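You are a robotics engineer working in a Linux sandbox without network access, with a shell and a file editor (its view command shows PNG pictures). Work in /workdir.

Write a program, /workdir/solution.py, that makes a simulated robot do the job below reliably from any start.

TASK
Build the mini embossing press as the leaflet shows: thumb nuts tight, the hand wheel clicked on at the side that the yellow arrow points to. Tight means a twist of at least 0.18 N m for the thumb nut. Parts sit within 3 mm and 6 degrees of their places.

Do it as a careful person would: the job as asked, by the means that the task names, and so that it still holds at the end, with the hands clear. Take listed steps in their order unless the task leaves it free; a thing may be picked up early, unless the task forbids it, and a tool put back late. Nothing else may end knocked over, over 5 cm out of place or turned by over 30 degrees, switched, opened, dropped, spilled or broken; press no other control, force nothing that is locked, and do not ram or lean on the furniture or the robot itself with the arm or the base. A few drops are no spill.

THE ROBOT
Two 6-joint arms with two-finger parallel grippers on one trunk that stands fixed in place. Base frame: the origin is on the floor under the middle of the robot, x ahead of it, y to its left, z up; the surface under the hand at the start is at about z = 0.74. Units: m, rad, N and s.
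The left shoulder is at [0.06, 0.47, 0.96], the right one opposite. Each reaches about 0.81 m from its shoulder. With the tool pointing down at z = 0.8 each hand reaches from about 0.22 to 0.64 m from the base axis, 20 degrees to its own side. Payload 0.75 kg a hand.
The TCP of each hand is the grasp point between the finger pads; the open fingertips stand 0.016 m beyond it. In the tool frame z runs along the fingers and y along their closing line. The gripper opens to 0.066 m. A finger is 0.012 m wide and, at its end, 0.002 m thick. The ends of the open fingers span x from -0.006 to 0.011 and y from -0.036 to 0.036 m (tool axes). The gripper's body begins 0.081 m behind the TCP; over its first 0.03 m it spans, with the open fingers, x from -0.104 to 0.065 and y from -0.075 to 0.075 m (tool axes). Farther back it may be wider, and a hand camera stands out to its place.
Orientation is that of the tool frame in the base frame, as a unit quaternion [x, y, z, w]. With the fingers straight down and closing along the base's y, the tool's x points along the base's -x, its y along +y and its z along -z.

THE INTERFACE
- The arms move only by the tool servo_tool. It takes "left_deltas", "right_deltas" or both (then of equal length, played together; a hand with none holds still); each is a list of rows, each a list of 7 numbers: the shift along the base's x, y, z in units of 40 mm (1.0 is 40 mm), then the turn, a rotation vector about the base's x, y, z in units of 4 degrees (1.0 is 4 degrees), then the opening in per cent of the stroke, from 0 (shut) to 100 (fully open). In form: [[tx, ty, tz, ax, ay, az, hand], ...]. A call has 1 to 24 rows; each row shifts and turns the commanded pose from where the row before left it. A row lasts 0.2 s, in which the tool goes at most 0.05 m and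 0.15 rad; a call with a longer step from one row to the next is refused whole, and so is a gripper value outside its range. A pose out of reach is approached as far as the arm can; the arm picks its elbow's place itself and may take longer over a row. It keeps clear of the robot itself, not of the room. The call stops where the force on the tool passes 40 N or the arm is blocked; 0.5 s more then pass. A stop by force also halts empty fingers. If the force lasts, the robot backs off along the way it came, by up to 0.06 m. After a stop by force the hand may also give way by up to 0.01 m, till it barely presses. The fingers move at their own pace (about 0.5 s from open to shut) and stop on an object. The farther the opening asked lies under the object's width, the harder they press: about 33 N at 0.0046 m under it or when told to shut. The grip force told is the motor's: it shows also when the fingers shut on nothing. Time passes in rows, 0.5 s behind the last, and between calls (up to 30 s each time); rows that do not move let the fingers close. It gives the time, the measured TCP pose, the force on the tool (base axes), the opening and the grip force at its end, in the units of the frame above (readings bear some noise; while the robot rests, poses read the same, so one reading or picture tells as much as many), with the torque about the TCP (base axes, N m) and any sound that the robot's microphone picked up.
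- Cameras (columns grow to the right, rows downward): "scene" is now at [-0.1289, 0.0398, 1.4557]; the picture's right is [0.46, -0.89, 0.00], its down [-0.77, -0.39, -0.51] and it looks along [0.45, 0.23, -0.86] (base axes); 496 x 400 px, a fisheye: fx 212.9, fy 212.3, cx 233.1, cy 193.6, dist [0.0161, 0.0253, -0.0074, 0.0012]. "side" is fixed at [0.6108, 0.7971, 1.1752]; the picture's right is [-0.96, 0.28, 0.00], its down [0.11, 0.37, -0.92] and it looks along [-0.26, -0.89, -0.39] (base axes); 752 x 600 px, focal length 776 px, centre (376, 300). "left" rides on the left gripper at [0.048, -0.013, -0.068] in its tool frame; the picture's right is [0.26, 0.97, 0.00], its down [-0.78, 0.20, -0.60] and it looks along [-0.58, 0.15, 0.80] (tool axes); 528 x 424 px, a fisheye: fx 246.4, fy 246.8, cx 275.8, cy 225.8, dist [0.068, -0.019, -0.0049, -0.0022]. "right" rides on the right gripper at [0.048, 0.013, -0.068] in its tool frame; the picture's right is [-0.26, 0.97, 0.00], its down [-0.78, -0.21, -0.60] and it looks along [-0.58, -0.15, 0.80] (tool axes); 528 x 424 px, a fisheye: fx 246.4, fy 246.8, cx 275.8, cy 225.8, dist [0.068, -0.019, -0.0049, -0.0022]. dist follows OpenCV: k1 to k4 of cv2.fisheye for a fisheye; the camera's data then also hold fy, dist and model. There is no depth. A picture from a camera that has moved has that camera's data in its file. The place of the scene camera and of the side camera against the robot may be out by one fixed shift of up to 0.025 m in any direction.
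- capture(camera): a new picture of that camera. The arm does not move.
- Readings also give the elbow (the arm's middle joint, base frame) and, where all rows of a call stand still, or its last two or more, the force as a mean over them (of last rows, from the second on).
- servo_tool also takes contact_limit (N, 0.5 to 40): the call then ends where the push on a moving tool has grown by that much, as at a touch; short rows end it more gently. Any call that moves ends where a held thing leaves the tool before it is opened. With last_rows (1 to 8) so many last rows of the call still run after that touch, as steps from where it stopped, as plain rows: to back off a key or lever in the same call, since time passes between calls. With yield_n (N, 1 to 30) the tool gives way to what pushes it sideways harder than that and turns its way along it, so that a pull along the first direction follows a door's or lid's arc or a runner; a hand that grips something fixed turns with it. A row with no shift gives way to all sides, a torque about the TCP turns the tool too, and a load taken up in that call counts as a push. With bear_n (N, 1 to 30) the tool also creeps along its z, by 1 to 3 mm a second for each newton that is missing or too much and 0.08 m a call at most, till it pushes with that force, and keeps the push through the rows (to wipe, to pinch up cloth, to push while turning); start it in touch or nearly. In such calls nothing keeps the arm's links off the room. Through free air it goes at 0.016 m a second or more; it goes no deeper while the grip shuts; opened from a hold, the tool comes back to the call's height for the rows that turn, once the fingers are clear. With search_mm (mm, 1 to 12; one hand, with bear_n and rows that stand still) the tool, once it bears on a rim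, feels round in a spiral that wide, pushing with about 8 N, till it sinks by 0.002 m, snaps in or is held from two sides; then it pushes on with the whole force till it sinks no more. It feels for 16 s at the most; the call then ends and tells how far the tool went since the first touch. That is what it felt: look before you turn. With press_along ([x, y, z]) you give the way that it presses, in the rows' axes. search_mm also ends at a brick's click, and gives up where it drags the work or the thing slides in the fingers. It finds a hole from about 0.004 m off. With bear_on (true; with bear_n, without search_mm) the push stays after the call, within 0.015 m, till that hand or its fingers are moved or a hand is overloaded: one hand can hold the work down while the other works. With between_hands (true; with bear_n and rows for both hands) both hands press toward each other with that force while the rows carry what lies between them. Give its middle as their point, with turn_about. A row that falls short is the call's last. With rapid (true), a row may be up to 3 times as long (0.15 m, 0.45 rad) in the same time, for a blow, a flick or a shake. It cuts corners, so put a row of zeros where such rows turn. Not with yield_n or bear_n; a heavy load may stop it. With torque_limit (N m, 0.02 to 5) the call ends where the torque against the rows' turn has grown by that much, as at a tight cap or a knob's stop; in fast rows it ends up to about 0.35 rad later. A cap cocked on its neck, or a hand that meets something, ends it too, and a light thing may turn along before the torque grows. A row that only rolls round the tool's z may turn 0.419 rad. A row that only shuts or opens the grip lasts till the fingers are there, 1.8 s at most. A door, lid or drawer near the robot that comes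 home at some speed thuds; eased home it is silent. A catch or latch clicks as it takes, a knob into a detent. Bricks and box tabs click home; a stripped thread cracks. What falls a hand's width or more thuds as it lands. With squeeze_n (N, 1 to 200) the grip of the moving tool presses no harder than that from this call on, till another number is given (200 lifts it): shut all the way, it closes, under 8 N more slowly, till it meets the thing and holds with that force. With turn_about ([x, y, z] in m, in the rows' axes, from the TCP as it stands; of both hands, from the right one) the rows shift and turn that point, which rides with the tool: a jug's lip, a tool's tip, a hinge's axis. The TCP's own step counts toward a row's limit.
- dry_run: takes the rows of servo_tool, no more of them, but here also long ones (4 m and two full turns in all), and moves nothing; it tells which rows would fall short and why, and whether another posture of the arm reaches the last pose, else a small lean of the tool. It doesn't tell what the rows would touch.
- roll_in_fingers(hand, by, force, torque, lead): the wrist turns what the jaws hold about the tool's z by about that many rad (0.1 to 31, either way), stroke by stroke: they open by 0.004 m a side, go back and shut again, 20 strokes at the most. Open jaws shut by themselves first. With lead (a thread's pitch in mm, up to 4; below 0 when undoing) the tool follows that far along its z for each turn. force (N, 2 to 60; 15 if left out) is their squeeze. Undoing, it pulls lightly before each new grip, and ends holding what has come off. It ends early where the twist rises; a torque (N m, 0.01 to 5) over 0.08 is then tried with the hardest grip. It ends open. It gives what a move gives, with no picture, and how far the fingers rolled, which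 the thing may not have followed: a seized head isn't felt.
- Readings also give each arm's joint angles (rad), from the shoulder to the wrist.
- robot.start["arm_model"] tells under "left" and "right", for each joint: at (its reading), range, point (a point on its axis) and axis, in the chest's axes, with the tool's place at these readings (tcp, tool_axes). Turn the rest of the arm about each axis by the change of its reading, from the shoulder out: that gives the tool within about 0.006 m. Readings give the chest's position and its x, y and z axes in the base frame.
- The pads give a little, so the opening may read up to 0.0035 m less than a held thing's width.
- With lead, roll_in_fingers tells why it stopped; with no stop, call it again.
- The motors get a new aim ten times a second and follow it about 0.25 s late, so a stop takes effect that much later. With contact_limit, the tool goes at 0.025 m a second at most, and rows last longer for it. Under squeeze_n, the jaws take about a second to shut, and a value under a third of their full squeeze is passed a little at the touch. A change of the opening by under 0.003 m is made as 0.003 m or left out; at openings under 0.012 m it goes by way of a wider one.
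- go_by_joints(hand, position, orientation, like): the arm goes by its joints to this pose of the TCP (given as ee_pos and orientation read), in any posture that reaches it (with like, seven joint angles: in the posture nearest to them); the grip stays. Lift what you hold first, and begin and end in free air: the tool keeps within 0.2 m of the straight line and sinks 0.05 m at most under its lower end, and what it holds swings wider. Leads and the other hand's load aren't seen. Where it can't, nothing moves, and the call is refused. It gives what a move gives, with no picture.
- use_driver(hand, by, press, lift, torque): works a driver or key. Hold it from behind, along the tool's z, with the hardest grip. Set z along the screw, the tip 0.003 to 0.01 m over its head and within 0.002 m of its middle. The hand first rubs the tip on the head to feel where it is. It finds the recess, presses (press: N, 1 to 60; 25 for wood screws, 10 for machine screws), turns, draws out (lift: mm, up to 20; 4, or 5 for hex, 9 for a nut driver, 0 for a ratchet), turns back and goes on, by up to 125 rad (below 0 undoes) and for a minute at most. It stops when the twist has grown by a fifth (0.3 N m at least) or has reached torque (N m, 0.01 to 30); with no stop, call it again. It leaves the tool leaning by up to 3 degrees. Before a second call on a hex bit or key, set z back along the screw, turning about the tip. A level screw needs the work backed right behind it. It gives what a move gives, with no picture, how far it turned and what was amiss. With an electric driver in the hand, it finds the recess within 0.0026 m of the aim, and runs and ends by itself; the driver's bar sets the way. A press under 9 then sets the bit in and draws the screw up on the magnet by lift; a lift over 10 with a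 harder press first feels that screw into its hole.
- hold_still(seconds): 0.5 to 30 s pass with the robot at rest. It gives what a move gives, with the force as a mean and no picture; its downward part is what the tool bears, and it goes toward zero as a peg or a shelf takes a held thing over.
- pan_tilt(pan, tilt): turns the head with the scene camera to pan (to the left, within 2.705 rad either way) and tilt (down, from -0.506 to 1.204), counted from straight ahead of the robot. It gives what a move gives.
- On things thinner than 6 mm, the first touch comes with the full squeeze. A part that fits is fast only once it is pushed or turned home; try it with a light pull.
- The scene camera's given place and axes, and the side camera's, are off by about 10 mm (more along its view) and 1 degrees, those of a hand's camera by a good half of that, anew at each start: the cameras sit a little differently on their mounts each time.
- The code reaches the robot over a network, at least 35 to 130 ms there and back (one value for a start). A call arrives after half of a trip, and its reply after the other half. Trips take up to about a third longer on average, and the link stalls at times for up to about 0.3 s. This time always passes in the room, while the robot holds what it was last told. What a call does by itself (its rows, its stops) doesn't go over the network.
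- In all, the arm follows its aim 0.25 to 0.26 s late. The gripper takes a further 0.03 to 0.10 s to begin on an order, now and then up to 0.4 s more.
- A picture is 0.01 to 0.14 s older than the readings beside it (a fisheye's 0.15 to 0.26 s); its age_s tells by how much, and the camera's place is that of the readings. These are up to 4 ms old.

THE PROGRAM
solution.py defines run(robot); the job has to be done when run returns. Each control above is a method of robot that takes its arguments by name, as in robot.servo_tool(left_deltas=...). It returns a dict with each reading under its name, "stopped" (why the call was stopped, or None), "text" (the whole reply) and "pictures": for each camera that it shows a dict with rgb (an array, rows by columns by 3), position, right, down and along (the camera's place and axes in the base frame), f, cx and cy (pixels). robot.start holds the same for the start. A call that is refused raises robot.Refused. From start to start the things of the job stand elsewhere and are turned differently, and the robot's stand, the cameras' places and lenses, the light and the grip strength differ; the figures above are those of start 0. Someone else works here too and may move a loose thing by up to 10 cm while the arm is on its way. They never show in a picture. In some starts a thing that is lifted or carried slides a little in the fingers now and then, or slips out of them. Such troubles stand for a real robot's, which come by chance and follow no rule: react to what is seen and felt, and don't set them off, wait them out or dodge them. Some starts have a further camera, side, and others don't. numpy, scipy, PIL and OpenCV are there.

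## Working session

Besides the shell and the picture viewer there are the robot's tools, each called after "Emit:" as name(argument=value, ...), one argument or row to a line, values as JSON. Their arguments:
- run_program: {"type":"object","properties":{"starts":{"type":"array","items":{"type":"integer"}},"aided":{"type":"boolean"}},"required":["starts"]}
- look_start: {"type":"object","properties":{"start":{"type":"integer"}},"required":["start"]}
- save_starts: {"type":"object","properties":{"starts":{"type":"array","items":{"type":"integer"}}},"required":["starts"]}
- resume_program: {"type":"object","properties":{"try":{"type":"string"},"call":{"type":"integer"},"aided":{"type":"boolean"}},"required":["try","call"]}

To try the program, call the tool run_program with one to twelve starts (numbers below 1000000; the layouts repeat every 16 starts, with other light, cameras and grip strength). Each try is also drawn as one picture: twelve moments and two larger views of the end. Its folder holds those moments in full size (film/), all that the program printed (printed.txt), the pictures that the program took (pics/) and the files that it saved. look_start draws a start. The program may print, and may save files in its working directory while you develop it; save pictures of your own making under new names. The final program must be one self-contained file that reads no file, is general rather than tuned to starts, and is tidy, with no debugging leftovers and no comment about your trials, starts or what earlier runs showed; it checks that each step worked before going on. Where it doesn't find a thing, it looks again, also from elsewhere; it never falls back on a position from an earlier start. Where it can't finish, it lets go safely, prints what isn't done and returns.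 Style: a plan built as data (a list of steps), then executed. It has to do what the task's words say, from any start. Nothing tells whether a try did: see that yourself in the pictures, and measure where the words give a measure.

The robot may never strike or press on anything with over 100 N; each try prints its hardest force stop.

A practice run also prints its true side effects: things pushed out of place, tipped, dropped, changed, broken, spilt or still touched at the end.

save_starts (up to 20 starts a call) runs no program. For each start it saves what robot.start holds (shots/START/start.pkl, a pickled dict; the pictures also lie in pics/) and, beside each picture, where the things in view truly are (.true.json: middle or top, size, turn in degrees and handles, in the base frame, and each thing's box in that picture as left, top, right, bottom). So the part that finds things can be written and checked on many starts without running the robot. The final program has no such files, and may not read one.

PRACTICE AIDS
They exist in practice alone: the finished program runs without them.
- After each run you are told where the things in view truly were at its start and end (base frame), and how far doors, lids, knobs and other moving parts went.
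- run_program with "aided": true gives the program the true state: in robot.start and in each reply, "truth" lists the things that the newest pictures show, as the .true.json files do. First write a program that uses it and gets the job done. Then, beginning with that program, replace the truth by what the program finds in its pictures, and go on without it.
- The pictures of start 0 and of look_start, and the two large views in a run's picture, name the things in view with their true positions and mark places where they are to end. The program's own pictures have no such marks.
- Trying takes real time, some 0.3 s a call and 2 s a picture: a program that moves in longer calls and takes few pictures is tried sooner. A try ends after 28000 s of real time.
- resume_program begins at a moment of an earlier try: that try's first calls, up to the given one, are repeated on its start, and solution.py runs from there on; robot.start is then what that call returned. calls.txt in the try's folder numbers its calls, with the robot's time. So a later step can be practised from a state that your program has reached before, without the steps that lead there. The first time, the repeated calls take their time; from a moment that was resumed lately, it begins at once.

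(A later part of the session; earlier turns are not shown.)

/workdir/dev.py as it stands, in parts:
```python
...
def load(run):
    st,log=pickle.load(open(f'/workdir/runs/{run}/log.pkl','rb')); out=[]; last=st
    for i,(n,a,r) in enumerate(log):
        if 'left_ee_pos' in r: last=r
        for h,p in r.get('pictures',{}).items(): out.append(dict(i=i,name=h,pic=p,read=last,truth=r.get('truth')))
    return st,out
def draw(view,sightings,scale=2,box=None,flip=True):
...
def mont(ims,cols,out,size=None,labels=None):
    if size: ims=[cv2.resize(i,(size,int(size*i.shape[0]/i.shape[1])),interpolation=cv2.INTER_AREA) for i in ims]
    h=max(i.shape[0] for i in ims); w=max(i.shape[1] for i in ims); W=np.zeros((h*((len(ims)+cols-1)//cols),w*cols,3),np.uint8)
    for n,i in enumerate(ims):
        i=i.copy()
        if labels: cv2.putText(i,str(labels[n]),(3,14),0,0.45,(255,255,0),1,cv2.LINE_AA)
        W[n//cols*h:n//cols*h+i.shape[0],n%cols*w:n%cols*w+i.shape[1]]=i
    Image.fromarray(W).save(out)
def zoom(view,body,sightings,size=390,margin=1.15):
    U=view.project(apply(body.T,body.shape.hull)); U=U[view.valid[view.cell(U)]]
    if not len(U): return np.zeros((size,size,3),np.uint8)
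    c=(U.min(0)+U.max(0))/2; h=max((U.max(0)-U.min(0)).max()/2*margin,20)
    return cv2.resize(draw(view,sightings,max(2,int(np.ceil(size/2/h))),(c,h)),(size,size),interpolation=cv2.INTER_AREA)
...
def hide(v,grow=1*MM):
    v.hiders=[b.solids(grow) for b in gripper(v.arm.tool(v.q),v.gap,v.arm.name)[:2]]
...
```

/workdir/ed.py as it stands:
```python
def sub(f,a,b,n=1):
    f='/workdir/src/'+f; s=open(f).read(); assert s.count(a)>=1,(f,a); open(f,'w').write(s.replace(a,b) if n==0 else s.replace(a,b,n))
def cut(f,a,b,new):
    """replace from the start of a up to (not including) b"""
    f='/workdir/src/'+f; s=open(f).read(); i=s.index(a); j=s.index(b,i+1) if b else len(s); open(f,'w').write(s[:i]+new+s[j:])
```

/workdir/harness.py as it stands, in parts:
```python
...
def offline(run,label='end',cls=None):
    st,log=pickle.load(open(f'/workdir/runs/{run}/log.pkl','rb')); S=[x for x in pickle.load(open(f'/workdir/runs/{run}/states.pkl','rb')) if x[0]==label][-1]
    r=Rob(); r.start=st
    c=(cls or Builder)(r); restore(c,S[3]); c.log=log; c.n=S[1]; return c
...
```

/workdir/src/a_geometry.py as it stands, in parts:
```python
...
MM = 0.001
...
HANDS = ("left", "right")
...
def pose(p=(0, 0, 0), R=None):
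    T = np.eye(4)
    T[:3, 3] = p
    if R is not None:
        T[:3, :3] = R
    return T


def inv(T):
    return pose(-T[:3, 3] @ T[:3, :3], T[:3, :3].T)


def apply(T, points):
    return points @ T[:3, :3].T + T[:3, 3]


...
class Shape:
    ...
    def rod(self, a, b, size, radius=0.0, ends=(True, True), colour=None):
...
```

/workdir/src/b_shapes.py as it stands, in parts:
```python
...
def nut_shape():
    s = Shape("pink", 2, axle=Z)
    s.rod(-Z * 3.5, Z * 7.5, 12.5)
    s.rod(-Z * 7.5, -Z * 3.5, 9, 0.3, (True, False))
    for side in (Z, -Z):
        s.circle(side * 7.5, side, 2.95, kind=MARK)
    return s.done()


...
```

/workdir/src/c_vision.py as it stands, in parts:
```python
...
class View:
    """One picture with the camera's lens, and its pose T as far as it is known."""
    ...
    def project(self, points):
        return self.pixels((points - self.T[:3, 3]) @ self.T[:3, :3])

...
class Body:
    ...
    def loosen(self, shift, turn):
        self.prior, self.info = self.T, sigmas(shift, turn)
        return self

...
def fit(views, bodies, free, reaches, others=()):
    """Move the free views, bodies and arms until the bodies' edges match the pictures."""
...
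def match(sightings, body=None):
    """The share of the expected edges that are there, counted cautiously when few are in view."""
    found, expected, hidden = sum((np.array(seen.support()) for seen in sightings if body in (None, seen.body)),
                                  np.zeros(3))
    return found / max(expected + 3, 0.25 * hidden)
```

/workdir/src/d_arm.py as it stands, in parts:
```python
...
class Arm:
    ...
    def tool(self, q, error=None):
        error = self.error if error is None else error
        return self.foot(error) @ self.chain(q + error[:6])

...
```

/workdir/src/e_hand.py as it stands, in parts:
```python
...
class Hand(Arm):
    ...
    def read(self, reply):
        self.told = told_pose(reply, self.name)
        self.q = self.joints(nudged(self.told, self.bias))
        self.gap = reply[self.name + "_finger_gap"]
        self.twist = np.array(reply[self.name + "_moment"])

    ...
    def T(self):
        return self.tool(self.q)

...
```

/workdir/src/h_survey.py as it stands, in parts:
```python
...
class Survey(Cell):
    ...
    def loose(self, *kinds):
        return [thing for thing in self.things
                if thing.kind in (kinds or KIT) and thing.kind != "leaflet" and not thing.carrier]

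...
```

```bash
cd /workdir && ls runs | tail -30; ls runs/016_start11; grep -n "MARK" runs/016_start11/notes.txt; sed -n '/MARK 9 /,$p' runs/016_start11/notes.txt | cut -c1-220 | tail -90; cat dev.py t37.py
```

```text
009_start4
009_start5
009_start6
009_start7
009_start8
010_start0
010_start11
010_start15
010_start2
011_start0
011_start11
011_start15
012_start11
012_start3
013_start0
013_start11
013_start15
014_start0
014_start11
014_start7
014_start8
015_start0
015_start11
015_start13
015_start15
015_start8
016_start0
016_start11
016_start15
016_start6
calls.txt
film
film.png
log.pkl
notes.txt
pics
printed.txt
solution.py
states.pkl
1:MARK 1 63 190.7 cpu 61 15:50
15:MARK 2 86 252.4 cpu 64 15:52
43:MARK 3 121 309.1 cpu 66 15:53
73:MARK 4 161 381.6 cpu 68 15:55
99:MARK 5 198 455.2 cpu 73 15:57
122:MARK 6 230 515.5 cpu 77 15:59
155:MARK 7 278 599.8 cpu 85 16:01
180:MARK 8 312 662.3 cpu 89 16:03
209:MARK 9 354 751.1 cpu 93 16:05
235:MARK 10 389 809.0 cpu 96 16:06
255:MARK 11 417 859.2 cpu 101 16:07
288:MARK end 446 927.8 cpu 106 16:10
MARK 9 354 751.1 cpu 93 16:05
STEP steel (0, 0, 56.4) ['right0'] 0.03 751 354
  locate steel 0.91 0.91 [-0.01 -0.14 -0.28] [-0.06  0.   -0.04] False
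   trim [0.56 0.65 3.13] [ 0.29 -0.68 -0.59]
   trim [-0.91 -0.89 -1.94] [-0.25  0.38  0.26]
   trim [-0.42  0.   -1.27] [-0.12  0.7  -0.08]
  locate steel 0.89 0.89 [0.2  0.   0.06] [ 0.23  0.   -0.03] False
   trim [2.87 0.82 0.5 ] [ 0.06 -0.69 -0.13]
   trim [1.15 1.21 3.46] [-0.01 -0.45  0.12]
   trim [-2.72 -1.52 -1.77] [-0.76  0.92  0.25]
  gap 31.2 32.0
  locate steel 0.88 0.88 [ 0.06 -0.45 -1.03] [-0.31 -0.04  0.21] False
  locate steel 0.86 0.86 [ 0.08 -0.02  0.07] [ 0.07 -0.02 -0.02] False
  observer 0.83
  measure [0.88 0.88 0.72 0.74] [0.   0.01 0.09] [ 0.01 -0.    0.02] [ 0.46 -0.15  0.28]
   trim [-0.13 -0.04 -0.92] [-0.17  0.09 -0.04]
  measure [0.9  0.88 0.74 0.66] [-0.05  0.04 -0.13] [-0.15  0.01  0.04] [ 0.07  0.07 -0.16]
   swoop 1.04 [ 0.62 -1.   29.55] [ 0.07  0.06 -0.21]
   swoop 0.52 [-0.51 -0.2  29.55] [0.06 0.06 0.12]
   dip [-0.31  0.19 22.96] [ 0.15 -0.02 -0.04]
  measure [0.91 0.82 0.71 0.78] [-0.01  0.01 -0.02] [-0.    0.   -0.07] [ 0.01 -0.16 -0.02]
  entered 0 [-0.29  0.27 22.83] [ 0.14  0.01 -0.02]
  advance 8.8 [-0.17  0.67  9.45] [ 0.1  -0.28 -0.07]
  advance 0.0 [0.11 0.77 2.37] [ 0.26 -0.28 -0.06]
  measure [0.93 0.86 0.74 0.86] [-0.53  1.16  1.89] [ 1.49  0.1  -0.14] [-0.08  0.15  0.01]
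  seated [-0.48  1.04  1.88] [ 1.47  0.04 -0.14]
MARK 10 389 809.0 cpu 96 16:06
STEP bridge (0, 0, 80) ['right0'] 0.41 809 389
  locate bridge 0.9 0.9 [-0.3   0.05  0.04] [0.07 0.08 0.05] False
   trim [-0.27 -0.2  -0.5 ] [-0.07 -0.08  0.05]
  locate bridge 0.85 0.85 [-0.34  0.07  0.45] [ 0.13 -0.24  0.1 ] False
   trim [ 1.06 -0.29  1.07] [ 0.28 -0.43  0.01]
  gap 29.1 29.8
  locate bridge 0.82 0.82 [1.36 0.3  1.27] [ 0.04  0.24 -0.21] False
  locate bridge 0.68 0.19 [-0.22  0.17 -0.08] [ 0.05 -0.02 -0.  ] True
  observer 0.98
  measure [0.38 0.76 0.8  0.8 ] [ 0.09 -0.02  0.08] [-0.02 -0.24  0.02] [ 0.32 -0.4  -0.  ]
   trim [0.09 0.13 0.96] [-0.09  0.18  0.01]
  measure [0.36 0.7  0.82 0.77] [0.04 0.03 0.11] [ 0.05  0.11 -0.03] [-0.2  -0.18  0.13]
   swoop 0.36 [-0.19 -0.03 19.2 ] [-0.07 -0.06  0.22]
   dip [-0.53 -0.04  9.4 ] [-0.06 -0.05  0.23]
  measure [0.34 0.76 0.68 0.85] [ 0.01 -0.01 -0.12] [-0.07  0.03  0.1 ] [-0.04  0.11 -0.06]
  entered 0 [-0.53 -0.28  8.99] [-0.19  0.06  0.21]
  advance 3.0 [0.16 0.45 2.29] [-0.25  0.12 -0.09]
  measure [0.74 0.75 0.85 0.82] [ 0.32 -0.14 -0.89] [ 1.37  0.48 -0.21] [-0.12  0.22  0.67]
  seated [ 0.1  -0.22 -1.57] [ 1.27  0.21 -0.07]
MARK 11 417 859.2 cpu 101 16:07
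STEP nut (-27, -48, 95.3) ['right0'] 0.23 859 417
  locate nut 0.81 0.81 [-0.11  0.21 -0.  ] [-2.95 -0.39  4.09] False
   trim [-0.34  0.13 -0.49] [-0.02  0.16  0.31]
  locate nut 0.72 0.72 [-0.08 -0.1  -0.05] [-0.44 -0.37  4.4 ] False
   trim [-0.28  0.07 -0.34] [-0.19  0.19 -0.2 ]
  gap 23.7 25.4
  locate nut 0.65 0.63 [ 1.68 -3.18 -3.32] [-4.74 -3.1   0.07] True
  locate nut 0.72 0.72 [-0.05 -0.11 -0.17] [ 0.28 -2.01 -0.  ] False
  observer 0.99
  measure [0.81 0.72 0.91 0.02] [0.   0.03 0.02] [-0.02 -0.06 -0.  ] [ 0.31 -0.15 -1.39]
   trim [-0.32  0.12  0.62] [ 0.35 -0.38 -0.01]
  measure [0.68 0.76 0.91 0.05] [-0.23  0.08 -0.27] [ 0.02  0.16 -0.01] [ 0.17 -0.04  0.21]
   swoop 0.34 [ 0.19  0.27 10.92] [-0.32  3.53  0.14]
   dip [-0.3   0.26  4.12] [-0.32  3.54  0.15]
  rolled [-0.43 -3.96  1.73] [-0.26 -0.01  0.1 ]
  pulled [-3.22 -4.93  2.26]
  measure [0.8  0.24 0.91 0.34] [-0.05 -0.19  1.35] [-2.46  0.02  0.08] [-2.03 -0.94 -0.03]
TROUBLE the nut is not where it should be 446      return getattr(self, step.action)(hops[0], step)            ~~~~~~~~~~~~~~~~~~~~~~~~~~^^^^^^^^^^^^^^^   File "solution.py", line 2114, in screw_on     self.measure(hand,
Traceback (most recent call last):
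  File "solution.py", line 2253, in run
    cell.perform(step)
    ~~~~~~~~~~~~^^^^^^
  File "solution.py", line 2203, in perform
    self.take_stock()
    ~~~~~~~~~~~~~~~^^
  File "solution.py", line 1507, in take_stock
    views = self.cover(self.low, self.high, [], 3)
  File "solution.py", line 1424, in cover
    gains = {hand: offer @ np.maximum(lack, 0) ** 2 for hand, offer in offers.items()}
                   ~~~~~~^~~~~~~~~~~~~~~~~~~~~~~~~~
ValueError: matmul: Input operand 1 does not have enough dimensions (has 0, gufunc core with signature (n?,k),(k,m?)->(n?,m?) requires 1)

MARK end 446 927.8 cpu 106 16:10
# development helpers
import pickle, time, glob, sys, json, os
for f in sorted(glob.glob('/workdir/src/*.py')):
    if os.path.basename(f)[0] in os.environ.get('MODS','abcdefghijklmnop'): exec(compile(open(f).read(),f,'exec'))
np.set_printoptions(precision=2,suppress=True,linewidth=200)
from PIL import Image
def load(run):
    st,log=pickle.load(open(f'/workdir/runs/{run}/log.pkl','rb')); out=[]; last=st
    for i,(n,a,r) in enumerate(log):
        if 'left_ee_pos' in r: last=r
        for h,p in r.get('pictures',{}).items(): out.append(dict(i=i,name=h,pic=p,read=last,truth=r.get('truth')))
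    return st,out
def draw(view,sightings,scale=2,box=None,flip=True):
    im=cv2.resize(view.image.astype(np.uint8),None,fx=scale,fy=scale,interpolation=cv2.INTER_CUBIC)
    def P(u): return tuple(int(round(v)) for v in ((u+0.5)*scale-0.5)*16)
    for s in sightings:
        if s.view is not view or s.body is None or not len(s.k): continue
        e=s.errors()[0]; U=view.project(apply(s.body.T,s.place))
        for u,f,w,r in zip(U,s.found,s.strength,e):
            ok=abs(r)<1.2 and w>0.3
            cv2.circle(im,P(u),int(16*scale*0.28),(0,255,0) if ok else (255,0,0),-1,cv2.LINE_AA,4)
    if box is not None:
        (x,y),h=box; x,y,h=int(x*scale),int(y*scale),int(h*scale); im=cv2.copyMakeBorder(im,h*2,h*2,h*2,h*2,cv2.BORDER_CONSTANT)[max(y+h,0):y+3*h,max(x+h,0):x+3*h]
    return np.ascontiguousarray(im[::-1,::-1]) if flip else im
def mont(ims,cols,out,size=None,labels=None):
    if size: ims=[cv2.resize(i,(size,int(size*i.shape[0]/i.shape[1])),interpolation=cv2.INTER_AREA) for i in ims]
    h=max(i.shape[0] for i in ims); w=max(i.shape[1] for i in ims); W=np.zeros((h*((len(ims)+cols-1)//cols),w*cols,3),np.uint8)
    for n,i in enumerate(ims):
        i=i.copy()
        if labels: cv2.putText(i,str(labels[n]),(3,14),0,0.45,(255,255,0),1,cv2.LINE_AA)
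        W[n//cols*h:n//cols*h+i.shape[0],n%cols*w:n%cols*w+i.shape[1]]=i
    Image.fromarray(W).save(out)
def zoom(view,body,sightings,size=390,margin=1.15):
    U=view.project(apply(body.T,body.shape.hull)); U=U[view.valid[view.cell(U)]]
    if not len(U): return np.zeros((size,size,3),np.uint8)
    c=(U.min(0)+U.max(0))/2; h=max((U.max(0)-U.min(0)).max()/2*margin,20)
    return cv2.resize(draw(view,sightings,max(2,int(np.ceil(size/2/h))),(c,h)),(size,size),interpolation=cv2.INTER_AREA)
def greymask(v):
    s=cv2.GaussianBlur(v.image,(0,0),1.5)+4
    g=(np.abs(np.log(s[...,0]/s[...,2])-0.08)<0.2)&(np.abs(np.log(s[...,1]/s[...,2]))<0.15)&(s.mean(2)>60)
    return cv2.erode(g.astype(np.uint8),np.ones((5,5)))>0
STARTS=(0,2,3,4,5,6,7,8,11,13,14,15)
def survey(s):
    st,P=load(f'009_start{s}'); H={h:Hand(st,h) for h in HANDS}; V=[]
    for p in P:
        h=H[p['name']]; h.read(p['read']); V.append(View(p['pic'],h)); V[-1].gap=h.gap
    return st,H,V
NAMES={'side frame':'frame','bearing block':'block','feed bed':'bed','rubber roller':'rubber','steel roller':'steel','top bridge':'bridge','thumb nut':'nut','hand wheel':'wheel','grey project board':'board','press base':'base'}
def score(ss):
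    a=np.sum([s.support() for s in ss]+[(0,0,0)],0); return a[0]/(a[1]+1e-9),a[0]
def gripper(T,gap,name):
    M=np.diag([1.,-1,1,1]); f=pose(Y*gap/2)
    return [Body('finger',T@f),Body('finger',T@M@f),Body('palm',T if name=='left' else T@M)]
def hide(v,grow=1*MM):
    v.hiders=[b.solids(grow) for b in gripper(v.arm.tool(v.q),v.gap,v.arm.name)[:2]]
def calibrated(s):
    st,H,V=survey(s); E,B=pickle.load(open(f'/workdir/cal/{s}.pkl','rb'))
    for h,e in zip(H.values(),E): h.error=e
    for v in V: v.T=v.arm.camera(v.q); hide(v)
    return st,H,V,[Body(k,T,sigmas(2*MM,.1)) for k,T in B]
def bestviews(V,b,B,n): return sorted(V,key=lambda v:-Edges(v,b,B).k.size/np.linalg.norm(v.T[:3,3]-b.middle())**2)[:n]

def whiten(H,V,board):
    rng=np.random.default_rng(0); pts=apply(board.T,np.c_[rng.uniform(-.15,.15,1500),rng.uniform(-.32,.32,1500),np.zeros(1500)])
    for h in H.values():
        c=np.concatenate([v.smooth[v.cell(v.project(pts[v.sees(pts)]))] for v in V if v.arm is h]); h.grey=np.median(c,0)
    for v in V: v.sort_colours(v.arm.grey)
def chart(series,title='',w=250,h=170):
    im=np.full((h,w,3),255,np.uint8); al=np.concatenate([np.ravel(s) for s in series]); lo,hi=np.nanmin(al),np.nanmax(al); hi+=1e-9
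    y=lambda v:h-8-(v-lo)/(hi-lo)*(h-26)
    if lo<0<hi: cv2.line(im,(0,int(y(0))),(w,int(y(0))),(190,190,190))
    for s,c in zip(series,[(0,0,255),(230,120,0),(0,160,0),(200,0,200),(0,0,0),(0,180,180)]):
        cv2.polylines(im,[np.c_[np.linspace(4,w-4,len(s)),y(np.array(s))].astype(np.int32)],False,c,1,cv2.LINE_AA)
    cv2.putText(im,f'{title} {lo:.1f}..{hi:.1f}',(3,12),0,0.4,(0,0,0),1,cv2.LINE_AA); cv2.rectangle(im,(0,0),(w-1,h-1),(0,0,0)); return im
exec(open('/workdir/harness.py').read().replace("if __name__!='dev' else None","if 0 else None"))
from dev import *
def lastviews(c,n=2):
    V=[]; last=None
    for i,e in enumerate(c.log[:c.n]):
        if e is None: continue
        k,a,r=e
        if k=='capture' and a['camera'] in HANDS: V.append((i,a['camera'],r['pictures'][a['camera']]))
    out=[]
    for i,name,p in V[-n:]:
        h=c.hands[HANDS.index(name)]; v=View(p,h); v.gap=h.gap; hide(v); out.append(v)
    return out
if __name__=='__main__':
    ims=[]
    for run in sys.argv[1:]:
        c=offline(run); h=[h for h in c.hands if h.load][0]; part=h.load; V=lastviews(c)
        V[1].info=sigmas(2*MM,.5*DEG); c.base.loosen(2*MM,.7*DEG); part.loosen(3*MM,4*DEG)
        S=fit(V,[c.base,part],[c.base,part,V[1]],(6,4,3,2),c.things); print(run,c.offset(part,PLAN[0])*[1e3,1e3,1e3,57.3,57.3,57.3])
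        for v in V:
            u=v.project(apply(c.base.T,np.array([0,-.048,.1]))); ims.append(cv2.resize(draw(v,S,6,(u,60)),(480,480),interpolation=cv2.INTER_AREA))
    mont(ims,2,'v/a.png')
```

```bash
cd /workdir && sed -n '/MARK 11 /,$p' runs/016_start15/notes.txt | cut -c1-420 | head -40; python - <<'E'
import pickle,numpy as np
np.set_printoptions(precision=2,suppress=True,linewidth=200)
st,log=pickle.load(open('runs/016_start15/log.pkl','rb'))
for i,(n,a,r) in enumerate(log):
    if i>478 and n!='capture':
        h='right'
        print(i,n,{k:(len(v) if isinstance(v,list) else v) for k,v in a.items()},np.array(r[h+'_joint angles']),np.array(r[h+'_moment']),np.array(r[h+'_wrist_force']),r[h+'_finger_gap'],r[h+'_grip_force'],round(r['t'],1))
print(st['arm_model']['right']['range'])
E
```

```text
MARK 11 465 929.2 cpu 110 16:08
STEP nut (-27, -48, 95.3) ['right0'] 0.34 929 465
  locate nut 0.87 0.87 [-0.14  0.67  0.13] [3.32 1.39 4.3 ] False
   trim [-0.22 -0.56 -0.  ] [ 0.27 -0.27 -0.46]
  locate nut 0.8 0.8 [ 0.13 -0.34 -0.1 ] [ 0.12 -0.59 -1.92] False
   trim [ 0.2  -0.17 -1.15] [-0.41 -0.01 -0.05]
  gap 24.4 25.4
  locate nut 0.71 0.25 [-0.81  3.07 -4.1 ] [3.87 0.9  0.05] True
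  locate nut 0.71 0.27 [-0.26  0.06 -0.23] [ 0.28 -1.65  0.  ] True
  observer 0.99
  measure [0.5  0.59 0.74 0.46] [2.25 0.23 2.68] [ 0.18 -2.07  0.01] [ 0.49 -0.24 -2.07]
   trim [ 0.02  0.25 -0.21] [-0.06 -0.21  0.24]
  measure [0.44 0.58 0.74 0.45] [0.58 0.05 0.62] [ 0.24 -0.97 -0.  ] [ 0.41 -0.3   0.05]
   swoop 0.98 [-1.05  0.35  8.87] [-0.04 -1.01 -0.32]
   swoop 1.11 [ 0.19  1.09 10.5 ] [-0.14 -0.77  0.14]
   swoop 0.13 [-0.24 -0.05  9.84] [ 0.22 -0.88  0.27]
   dip [-0.79 -0.04  7.04] [ 0.34 -0.88  0.27]
  rolled [ 0.39 -1.51  5.35] [-0.19  0.16  0.07]
  pulled [-0.95 -1.6   6.13]
  measure [0.8  0.74 0.72 0.31] [0.51 1.8  1.23] [-0.97  0.13 -0.  ] [-1.23  0.08  0.93]
  nut at [ 0.76 -0.22  5.82] [-0.03 -0.59 63.08]
   trim [0.65 1.16 0.22] [-1.01  0.14 -0.01]
   trim [0.46 1.26 0.01] [-0.95  0.24 -0.16]
   trim [-1.17 -0.51  0.14] [-1.07  0.94 -0.15]
   STOPPED 498 the arm has no room for the strokes
  ROLL t: 1036.5 ['fingers rolled: 4.032', 'strokes: 6', 'stopped: the arm has no room for the strokes']
  measure [0.19 0.63 0.72 0.33] [ 1.19 -0.47 -0.5 ] [0.52 0.37 0.01] [-0.29 -2.11 -0.47]
  nut at [0.86 0.02 5.19] [ 1.41 -0.06 -0.09]
   trim [-0.66  0.12 -0.64] [-2.2   0.84 -0.01]
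   trim [0.33 1.34 2.82] [-1.04 -0.16  0.24]
   trim [0.59 1.25 2.04] [-0.44 -0.41  0.  ]
   STOPPED 504 the arm has no room for the strokes
  ROLL t: 1075.3 ['fingers rolled: 0.052', 'strokes: 3', 'stopped: the arm has no room for the strokes']
  measure [0.25 0.29 0.71 0.23] [0.43 0.12 1.19] [-0.06  0.64 -0.01] [0.35 1.01 0.55]
TROUBLE the nut is not where it should be 506      return getattr(self, step.action)(hops[0], step)            ~~~~~~~~~~~~~~~~~~~~~~~~~~^^^^^^^^^^^^^^^   File "solution.py", line 2114, in screw_on     self.measure(hand, nut, observer)     ~~~~~~~~~~~~^^^^^^^^^^^^^^^^^^^^^   File "solution.py", line 1924, in measure     raise Trouble("the " + body.kind + " is not where it should be") <run_path>.Trouble: the nut is no
Traceback (most recent call last):
  File "solution.py", line 2253, in run
    cell.perform(step)
    ~~~~~~~~~~~~^^^^^^
  File "solution.py", line 2203, in perform
479 servo_tool {'right_deltas': 4} [ 0.69  0.45  0.    1.52 -0.    1.11 -2.6 ] [-0.16  0.2   0.  ] [1.8 1.  4.4] 0.0244 30.8 959.3
482 servo_tool {'right_deltas': 15} [ 0.7   0.46  0.    1.53 -0.01  1.09 -2.59] [-0.19  0.09  0.02] [3.  0.8 4.2] 0.024 31.3 963.5
483 servo_tool {'right_deltas': 15} [ 0.7   0.46  0.    1.52 -0.01  1.1  -2.6 ] [-0.22  0.17  0.08] [1.3 0.6 3.5] 0.024 30.8 967.1
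484 servo_tool {'right_deltas': 15} [ 0.69  0.46  0.    1.53 -0.01  1.09 -2.61] [-0.2   0.12  0.06] [1.7 0.6 3.5] 0.024 31.2 970.7
485 servo_tool {'right_deltas': 7} [ 0.69  0.46  0.    1.54 -0.    1.09 -2.61] [-0.27  0.35  0.04] [ 0.4  1.3 14.3] 0.024 30.6 972.8
486 servo_tool {'right_deltas': 24} [0.69 0.46 0.   1.54 0.   1.07 0.34] [-0.36  0.2   0.04] [3.3 2.1 9.6] 0.024 30.9 978.2
487 servo_tool {'right_deltas': 20} [ 0.69  0.46  0.    1.55 -0.    1.07  2.59] [-0.19  0.16  0.07] [-0.8 -1.6  9.7] 0.024 30.7 982.8
488 servo_tool {'right_deltas': 8} [0.69 0.45 0.   1.55 0.   1.08 2.59] [ 0.24 -0.24  0.01] [  6.7   4.8 -18. ] 0.024 30.8 985.0
489 servo_tool {'right_deltas': 5} [0.69 0.46 0.   1.55 0.   1.08 2.58] [ 0.08 -0.24  0.02] [-0.5 -0.9 -4. ] 0.024 31.2 986.6
490 servo_tool {'right_deltas': 2} [0.69 0.45 0.   1.55 0.   1.08 2.58] [-0.06 -0.03  0.04] [ 4.8  4.1 -0.8] 0.034 0.1 987.6
491 servo_tool {'right_deltas': 24} [ 0.69  0.45  0.    1.55  0.01  1.07 -0.02] [ 0.06 -0.01 -0.07] [ 2.2  0.9 -1.1] 0.034 0.0 993.0
494 servo_tool {'right_deltas': 6} [ 0.69  0.45  0.    1.55  0.01  1.07 -0.02] [-0.09  0.26 -0.03] [ 0.7  0.1 -0.5] 0.034 0.0 995.3
495 servo_tool {'right_deltas': 6} [ 0.69  0.45  0.    1.55  0.    1.06 -0.01] [-0.13  0.21 -0.02] [3.2 1.7 0.7] 0.034 0.1 997.1
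496 servo_tool {'right_deltas': 6} [ 0.69  0.45  0.    1.55 -0.    1.07 -0.01] [ 0.12 -0.03 -0.03] [ 5.1  3.1 -0.4] 0.034 0.0 998.9
497 roll_in_fingers {'hand': 'right', 'by': 31, 'force': 20, 'torque': 0.3, 'lead': 1} [0.69 0.45 0.   1.55 0.01 1.07 3.05] [ 0.01 -0.33  0.02] [-4.3 -2.6  0. ] 0.0244 17.6 1036.5
500 servo_tool {'right_deltas': 6} [0.69 0.47 0.   1.54 0.01 1.09 3.06] [ 0.28 -0.12 -0.01] [-8.5 -5.8  0.9] 0.0248 2.9 1038.8
501 servo_tool {'right_deltas': 6} [0.69 0.47 0.   1.52 0.   1.11 3.06] [ 0.23 -0.1  -0.02] [-8.7 -5.8 -3.5] 0.0248 2.9 1040.6
502 servo_tool {'right_deltas': 6} [ 0.69  0.47  0.    1.52 -0.    1.11  3.06] [ 0.24 -0.13  0.02] [-8.9 -5.8 -3.5] 0.0248 2.1 1042.4
503 roll_in_fingers {'hand': 'right', 'by': 31, 'force': 20, 'torque': 0.3, 'lead': 1} [ 0.69  0.47  0.    1.54 -0.02  1.1   2.56] [-0.14  0.16  0.05] [1.  1.1 1. ] 0.024 17.9 1075.3
[[-3.05433, 3.05433], [-1.81514, 1.22173], [0.0, 0.0], [0.03491, 3.10669], [-3.05433, 3.05433], [-1.8326, 2.19911], [-3.05433, 3.05433]]
```

```bash
cd /workdir && python - <<'E'
from ed import *
sub('b_shapes.py','''    s.rod(-Z * 3.5, Z * 7.5, 12.5)
    s.rod(-Z * 7.5, -Z * 3.5, 9, 0.3, (True, False))''','''    s.rod(-Z * 3, Z * 7.5, 12.5)
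    s.rod(-Z * 7.5, -Z * 3, 9, 0.3, (True, False))''')
E
cat > t50.py <<'E'
from dev import *
ims=[]
for run in ('016_start11','016_start15'):
    c=offline(run,11); n=c.n; log=c.log
    last=None
    for i,(k,a,r) in enumerate(log):
        if i>=n and k=='capture':
            p=r['pictures'][a['camera']]; h=c.hands[HANDS.index(a['camera'])]; v=View(p,h)
            if a['camera']=='right': u=v.project(apply(h.tool(v.q),np.array([0,0,.012])))
            else: u=v.project(apply(c.base.T,np.array([-.027,-.048,.1])))
            w=70 if a['camera']=='right' else 40
            ims.append(cv2.resize(draw(v,[],4,(u,w)),(300,300),interpolation=cv2.INTER_AREA))
    print(len(ims))
mont(ims[:10]+ims[10:20],5,'v/a.png')
E
OMP_NUM_THREADS=1 python t50.py
```

```text
10
24
```

View /workdir/v/a.png

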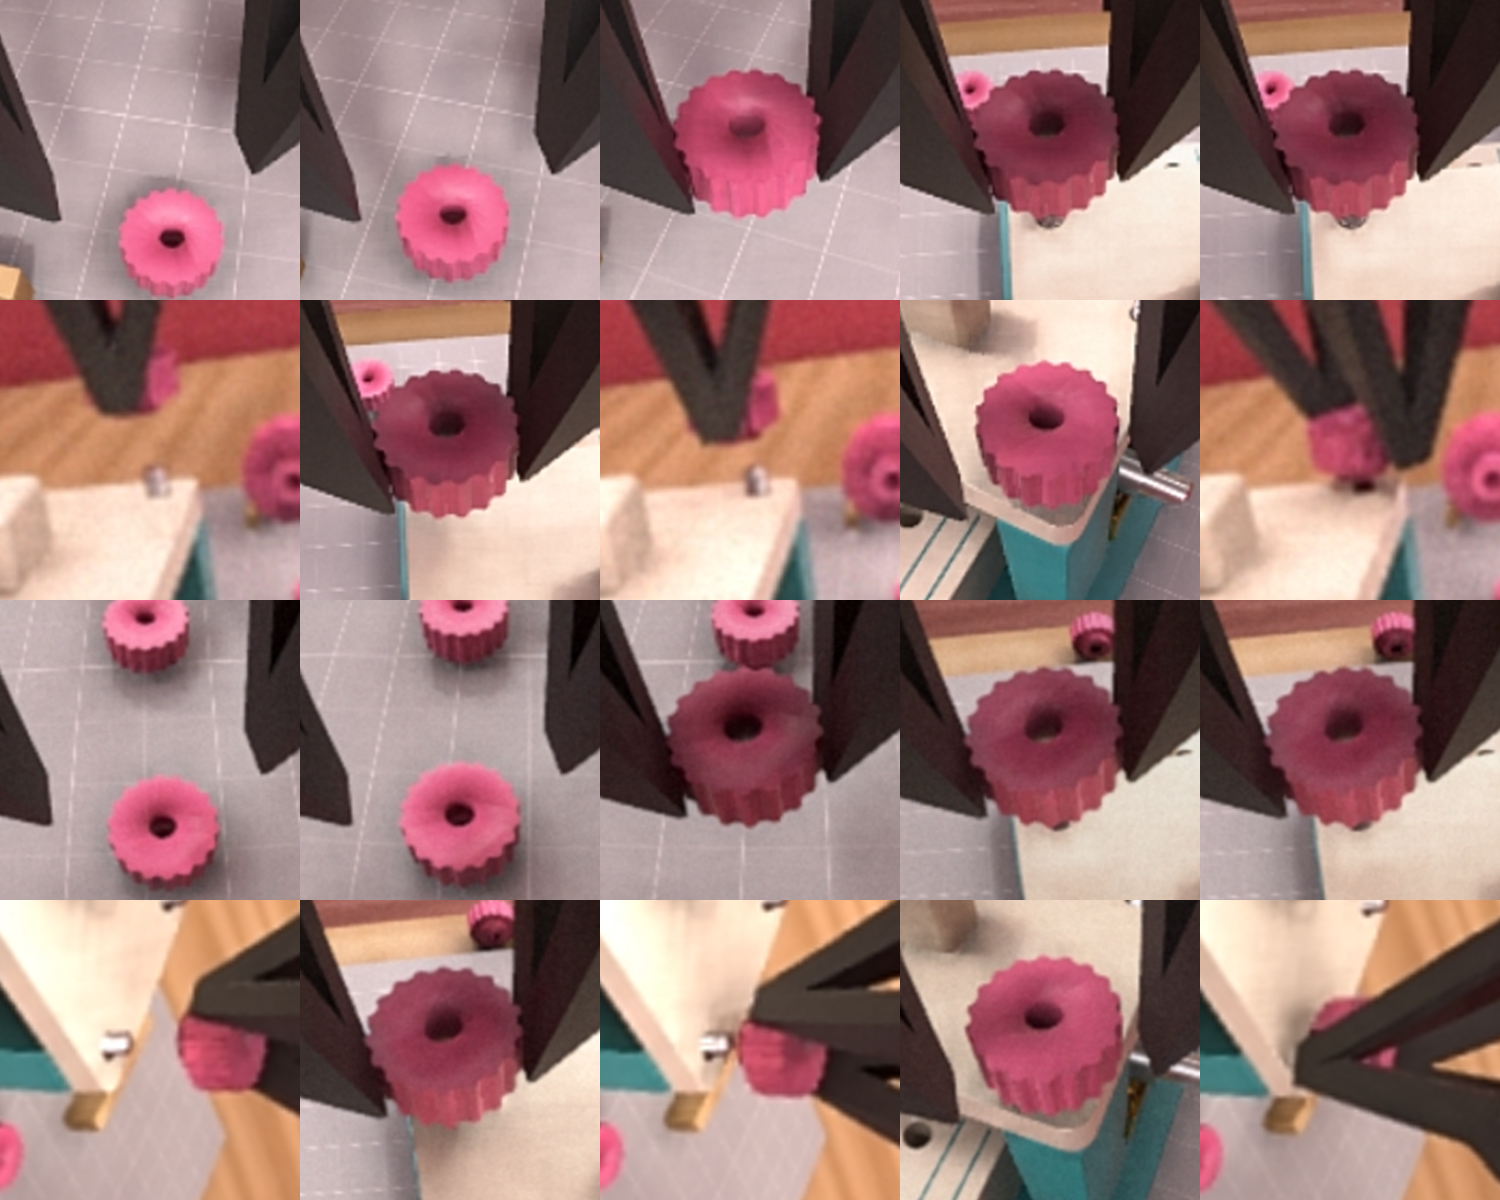

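```bash
cd /workdir && cat > t50.py <<'E'
from dev import *
ims=[]
for run in ('016_start11','016_start15'):
    c=offline(run,11); n=c.n; log=c.log; h=c.hands[1]
    caps=[(i,r['pictures']['right']) for i,(k,a,r) in enumerate(log) if i>=n and k=='capture' and a['camera']=='right']
    nut=None
    for j,(i,p) in enumerate(caps[:6]):
        rd=[r for k,a,r in log[:i] if 'right_ee_pos' in r][-1]; h.read(rd)
        v=View(p,h); v.gap=h.gap; hide(v); T=h.tool(v.q)
        if nut is None: nut=min(c.loose('nut'),key=lambda b:np.linalg.norm(b.T[:2,3]-T[:2,3])); 
        if j<2: nut.loosen(4*MM,.1)
        else:
            if j==2: G=pose([0,0,.012],(inv(T)@nut.T)[:3,:3])
            nut.T=T@G; nut.loosen(3*MM,.1)
        S=fit([v],[nut],[nut],(14,9,5,3,2))
        L=inv(T)@nut.T
        print(run,i,round(match(S),2),nut.T[:3,3]/MM,L[:3,3]/MM,L[:3,2]*57,h.gap)
        ims.append(zoom(v,nut,S,250))
mont(ims,6,'v/a.png')
E
OMP_NUM_THREADS=1 python t50.py
```

```text
016_start11 420 0.84 [ 424.14 -323.45  757.15] [ 1.61 -4.59 56.51] [  3.44   0.29 -56.9 ] 0.0361
016_start11 422 0.84 [ 424.02 -323.39  757.39] [ 0.42 -0.28 44.69] [  0.    -0.37 -57.  ] 0.0361
016_start11 426 0.77 [ 423.87 -323.81  791.24] [-0.28 -0.11 12.27] [ -0.02   0.78 -56.99] 0.0237
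016_start11 429 0.77 [ 402.57 -171.38  886.3 ] [-0.02  0.33 11.87] [ -1.17  -0.43 -56.99] 0.0237
016_start11 431 0.76 [ 401.97 -171.58  885.32] [-0.08  0.35 11.93] [ -0.97  -1.13 -56.98] 0.0237
016_start11 434 0.74 [ 402.61 -170.83  877.55] [-0.43  0.07 12.48] [ -0.8   -0.08 -56.99] 0.0237
016_start15 467 0.89 [ 451.93 -330.22  756.61] [-1.52 -0.19 54.22] [  2.86  -0.22 -56.93] 0.0364
016_start15 469 0.89 [ 452.07 -330.88  757.28] [ 0.84  0.09 43.74] [ -0.78   0.6  -56.99] 0.0364
016_start15 473 0.74 [ 450.97 -331.49  790.1 ] [ 0.09  0.35 12.93] [ -1.62  -0.23 -56.98] 0.0244
016_start15 475 0.69 [ 425.78 -175.7   887.04] [ 0.34  0.37 12.59] [ -2.71  -1.1  -56.92] 0.0244
016_start15 477 0.72 [ 424.65 -175.8   885.58] [ 0.08  0.33 12.85] [ -2.35  -0.42 -56.95] 0.0244
016_start15 480 0.75 [ 423.79 -176.13  875.13] [ 0.21  0.23 12.79] [ -1.72   0.49 -56.97] 0.0244
```

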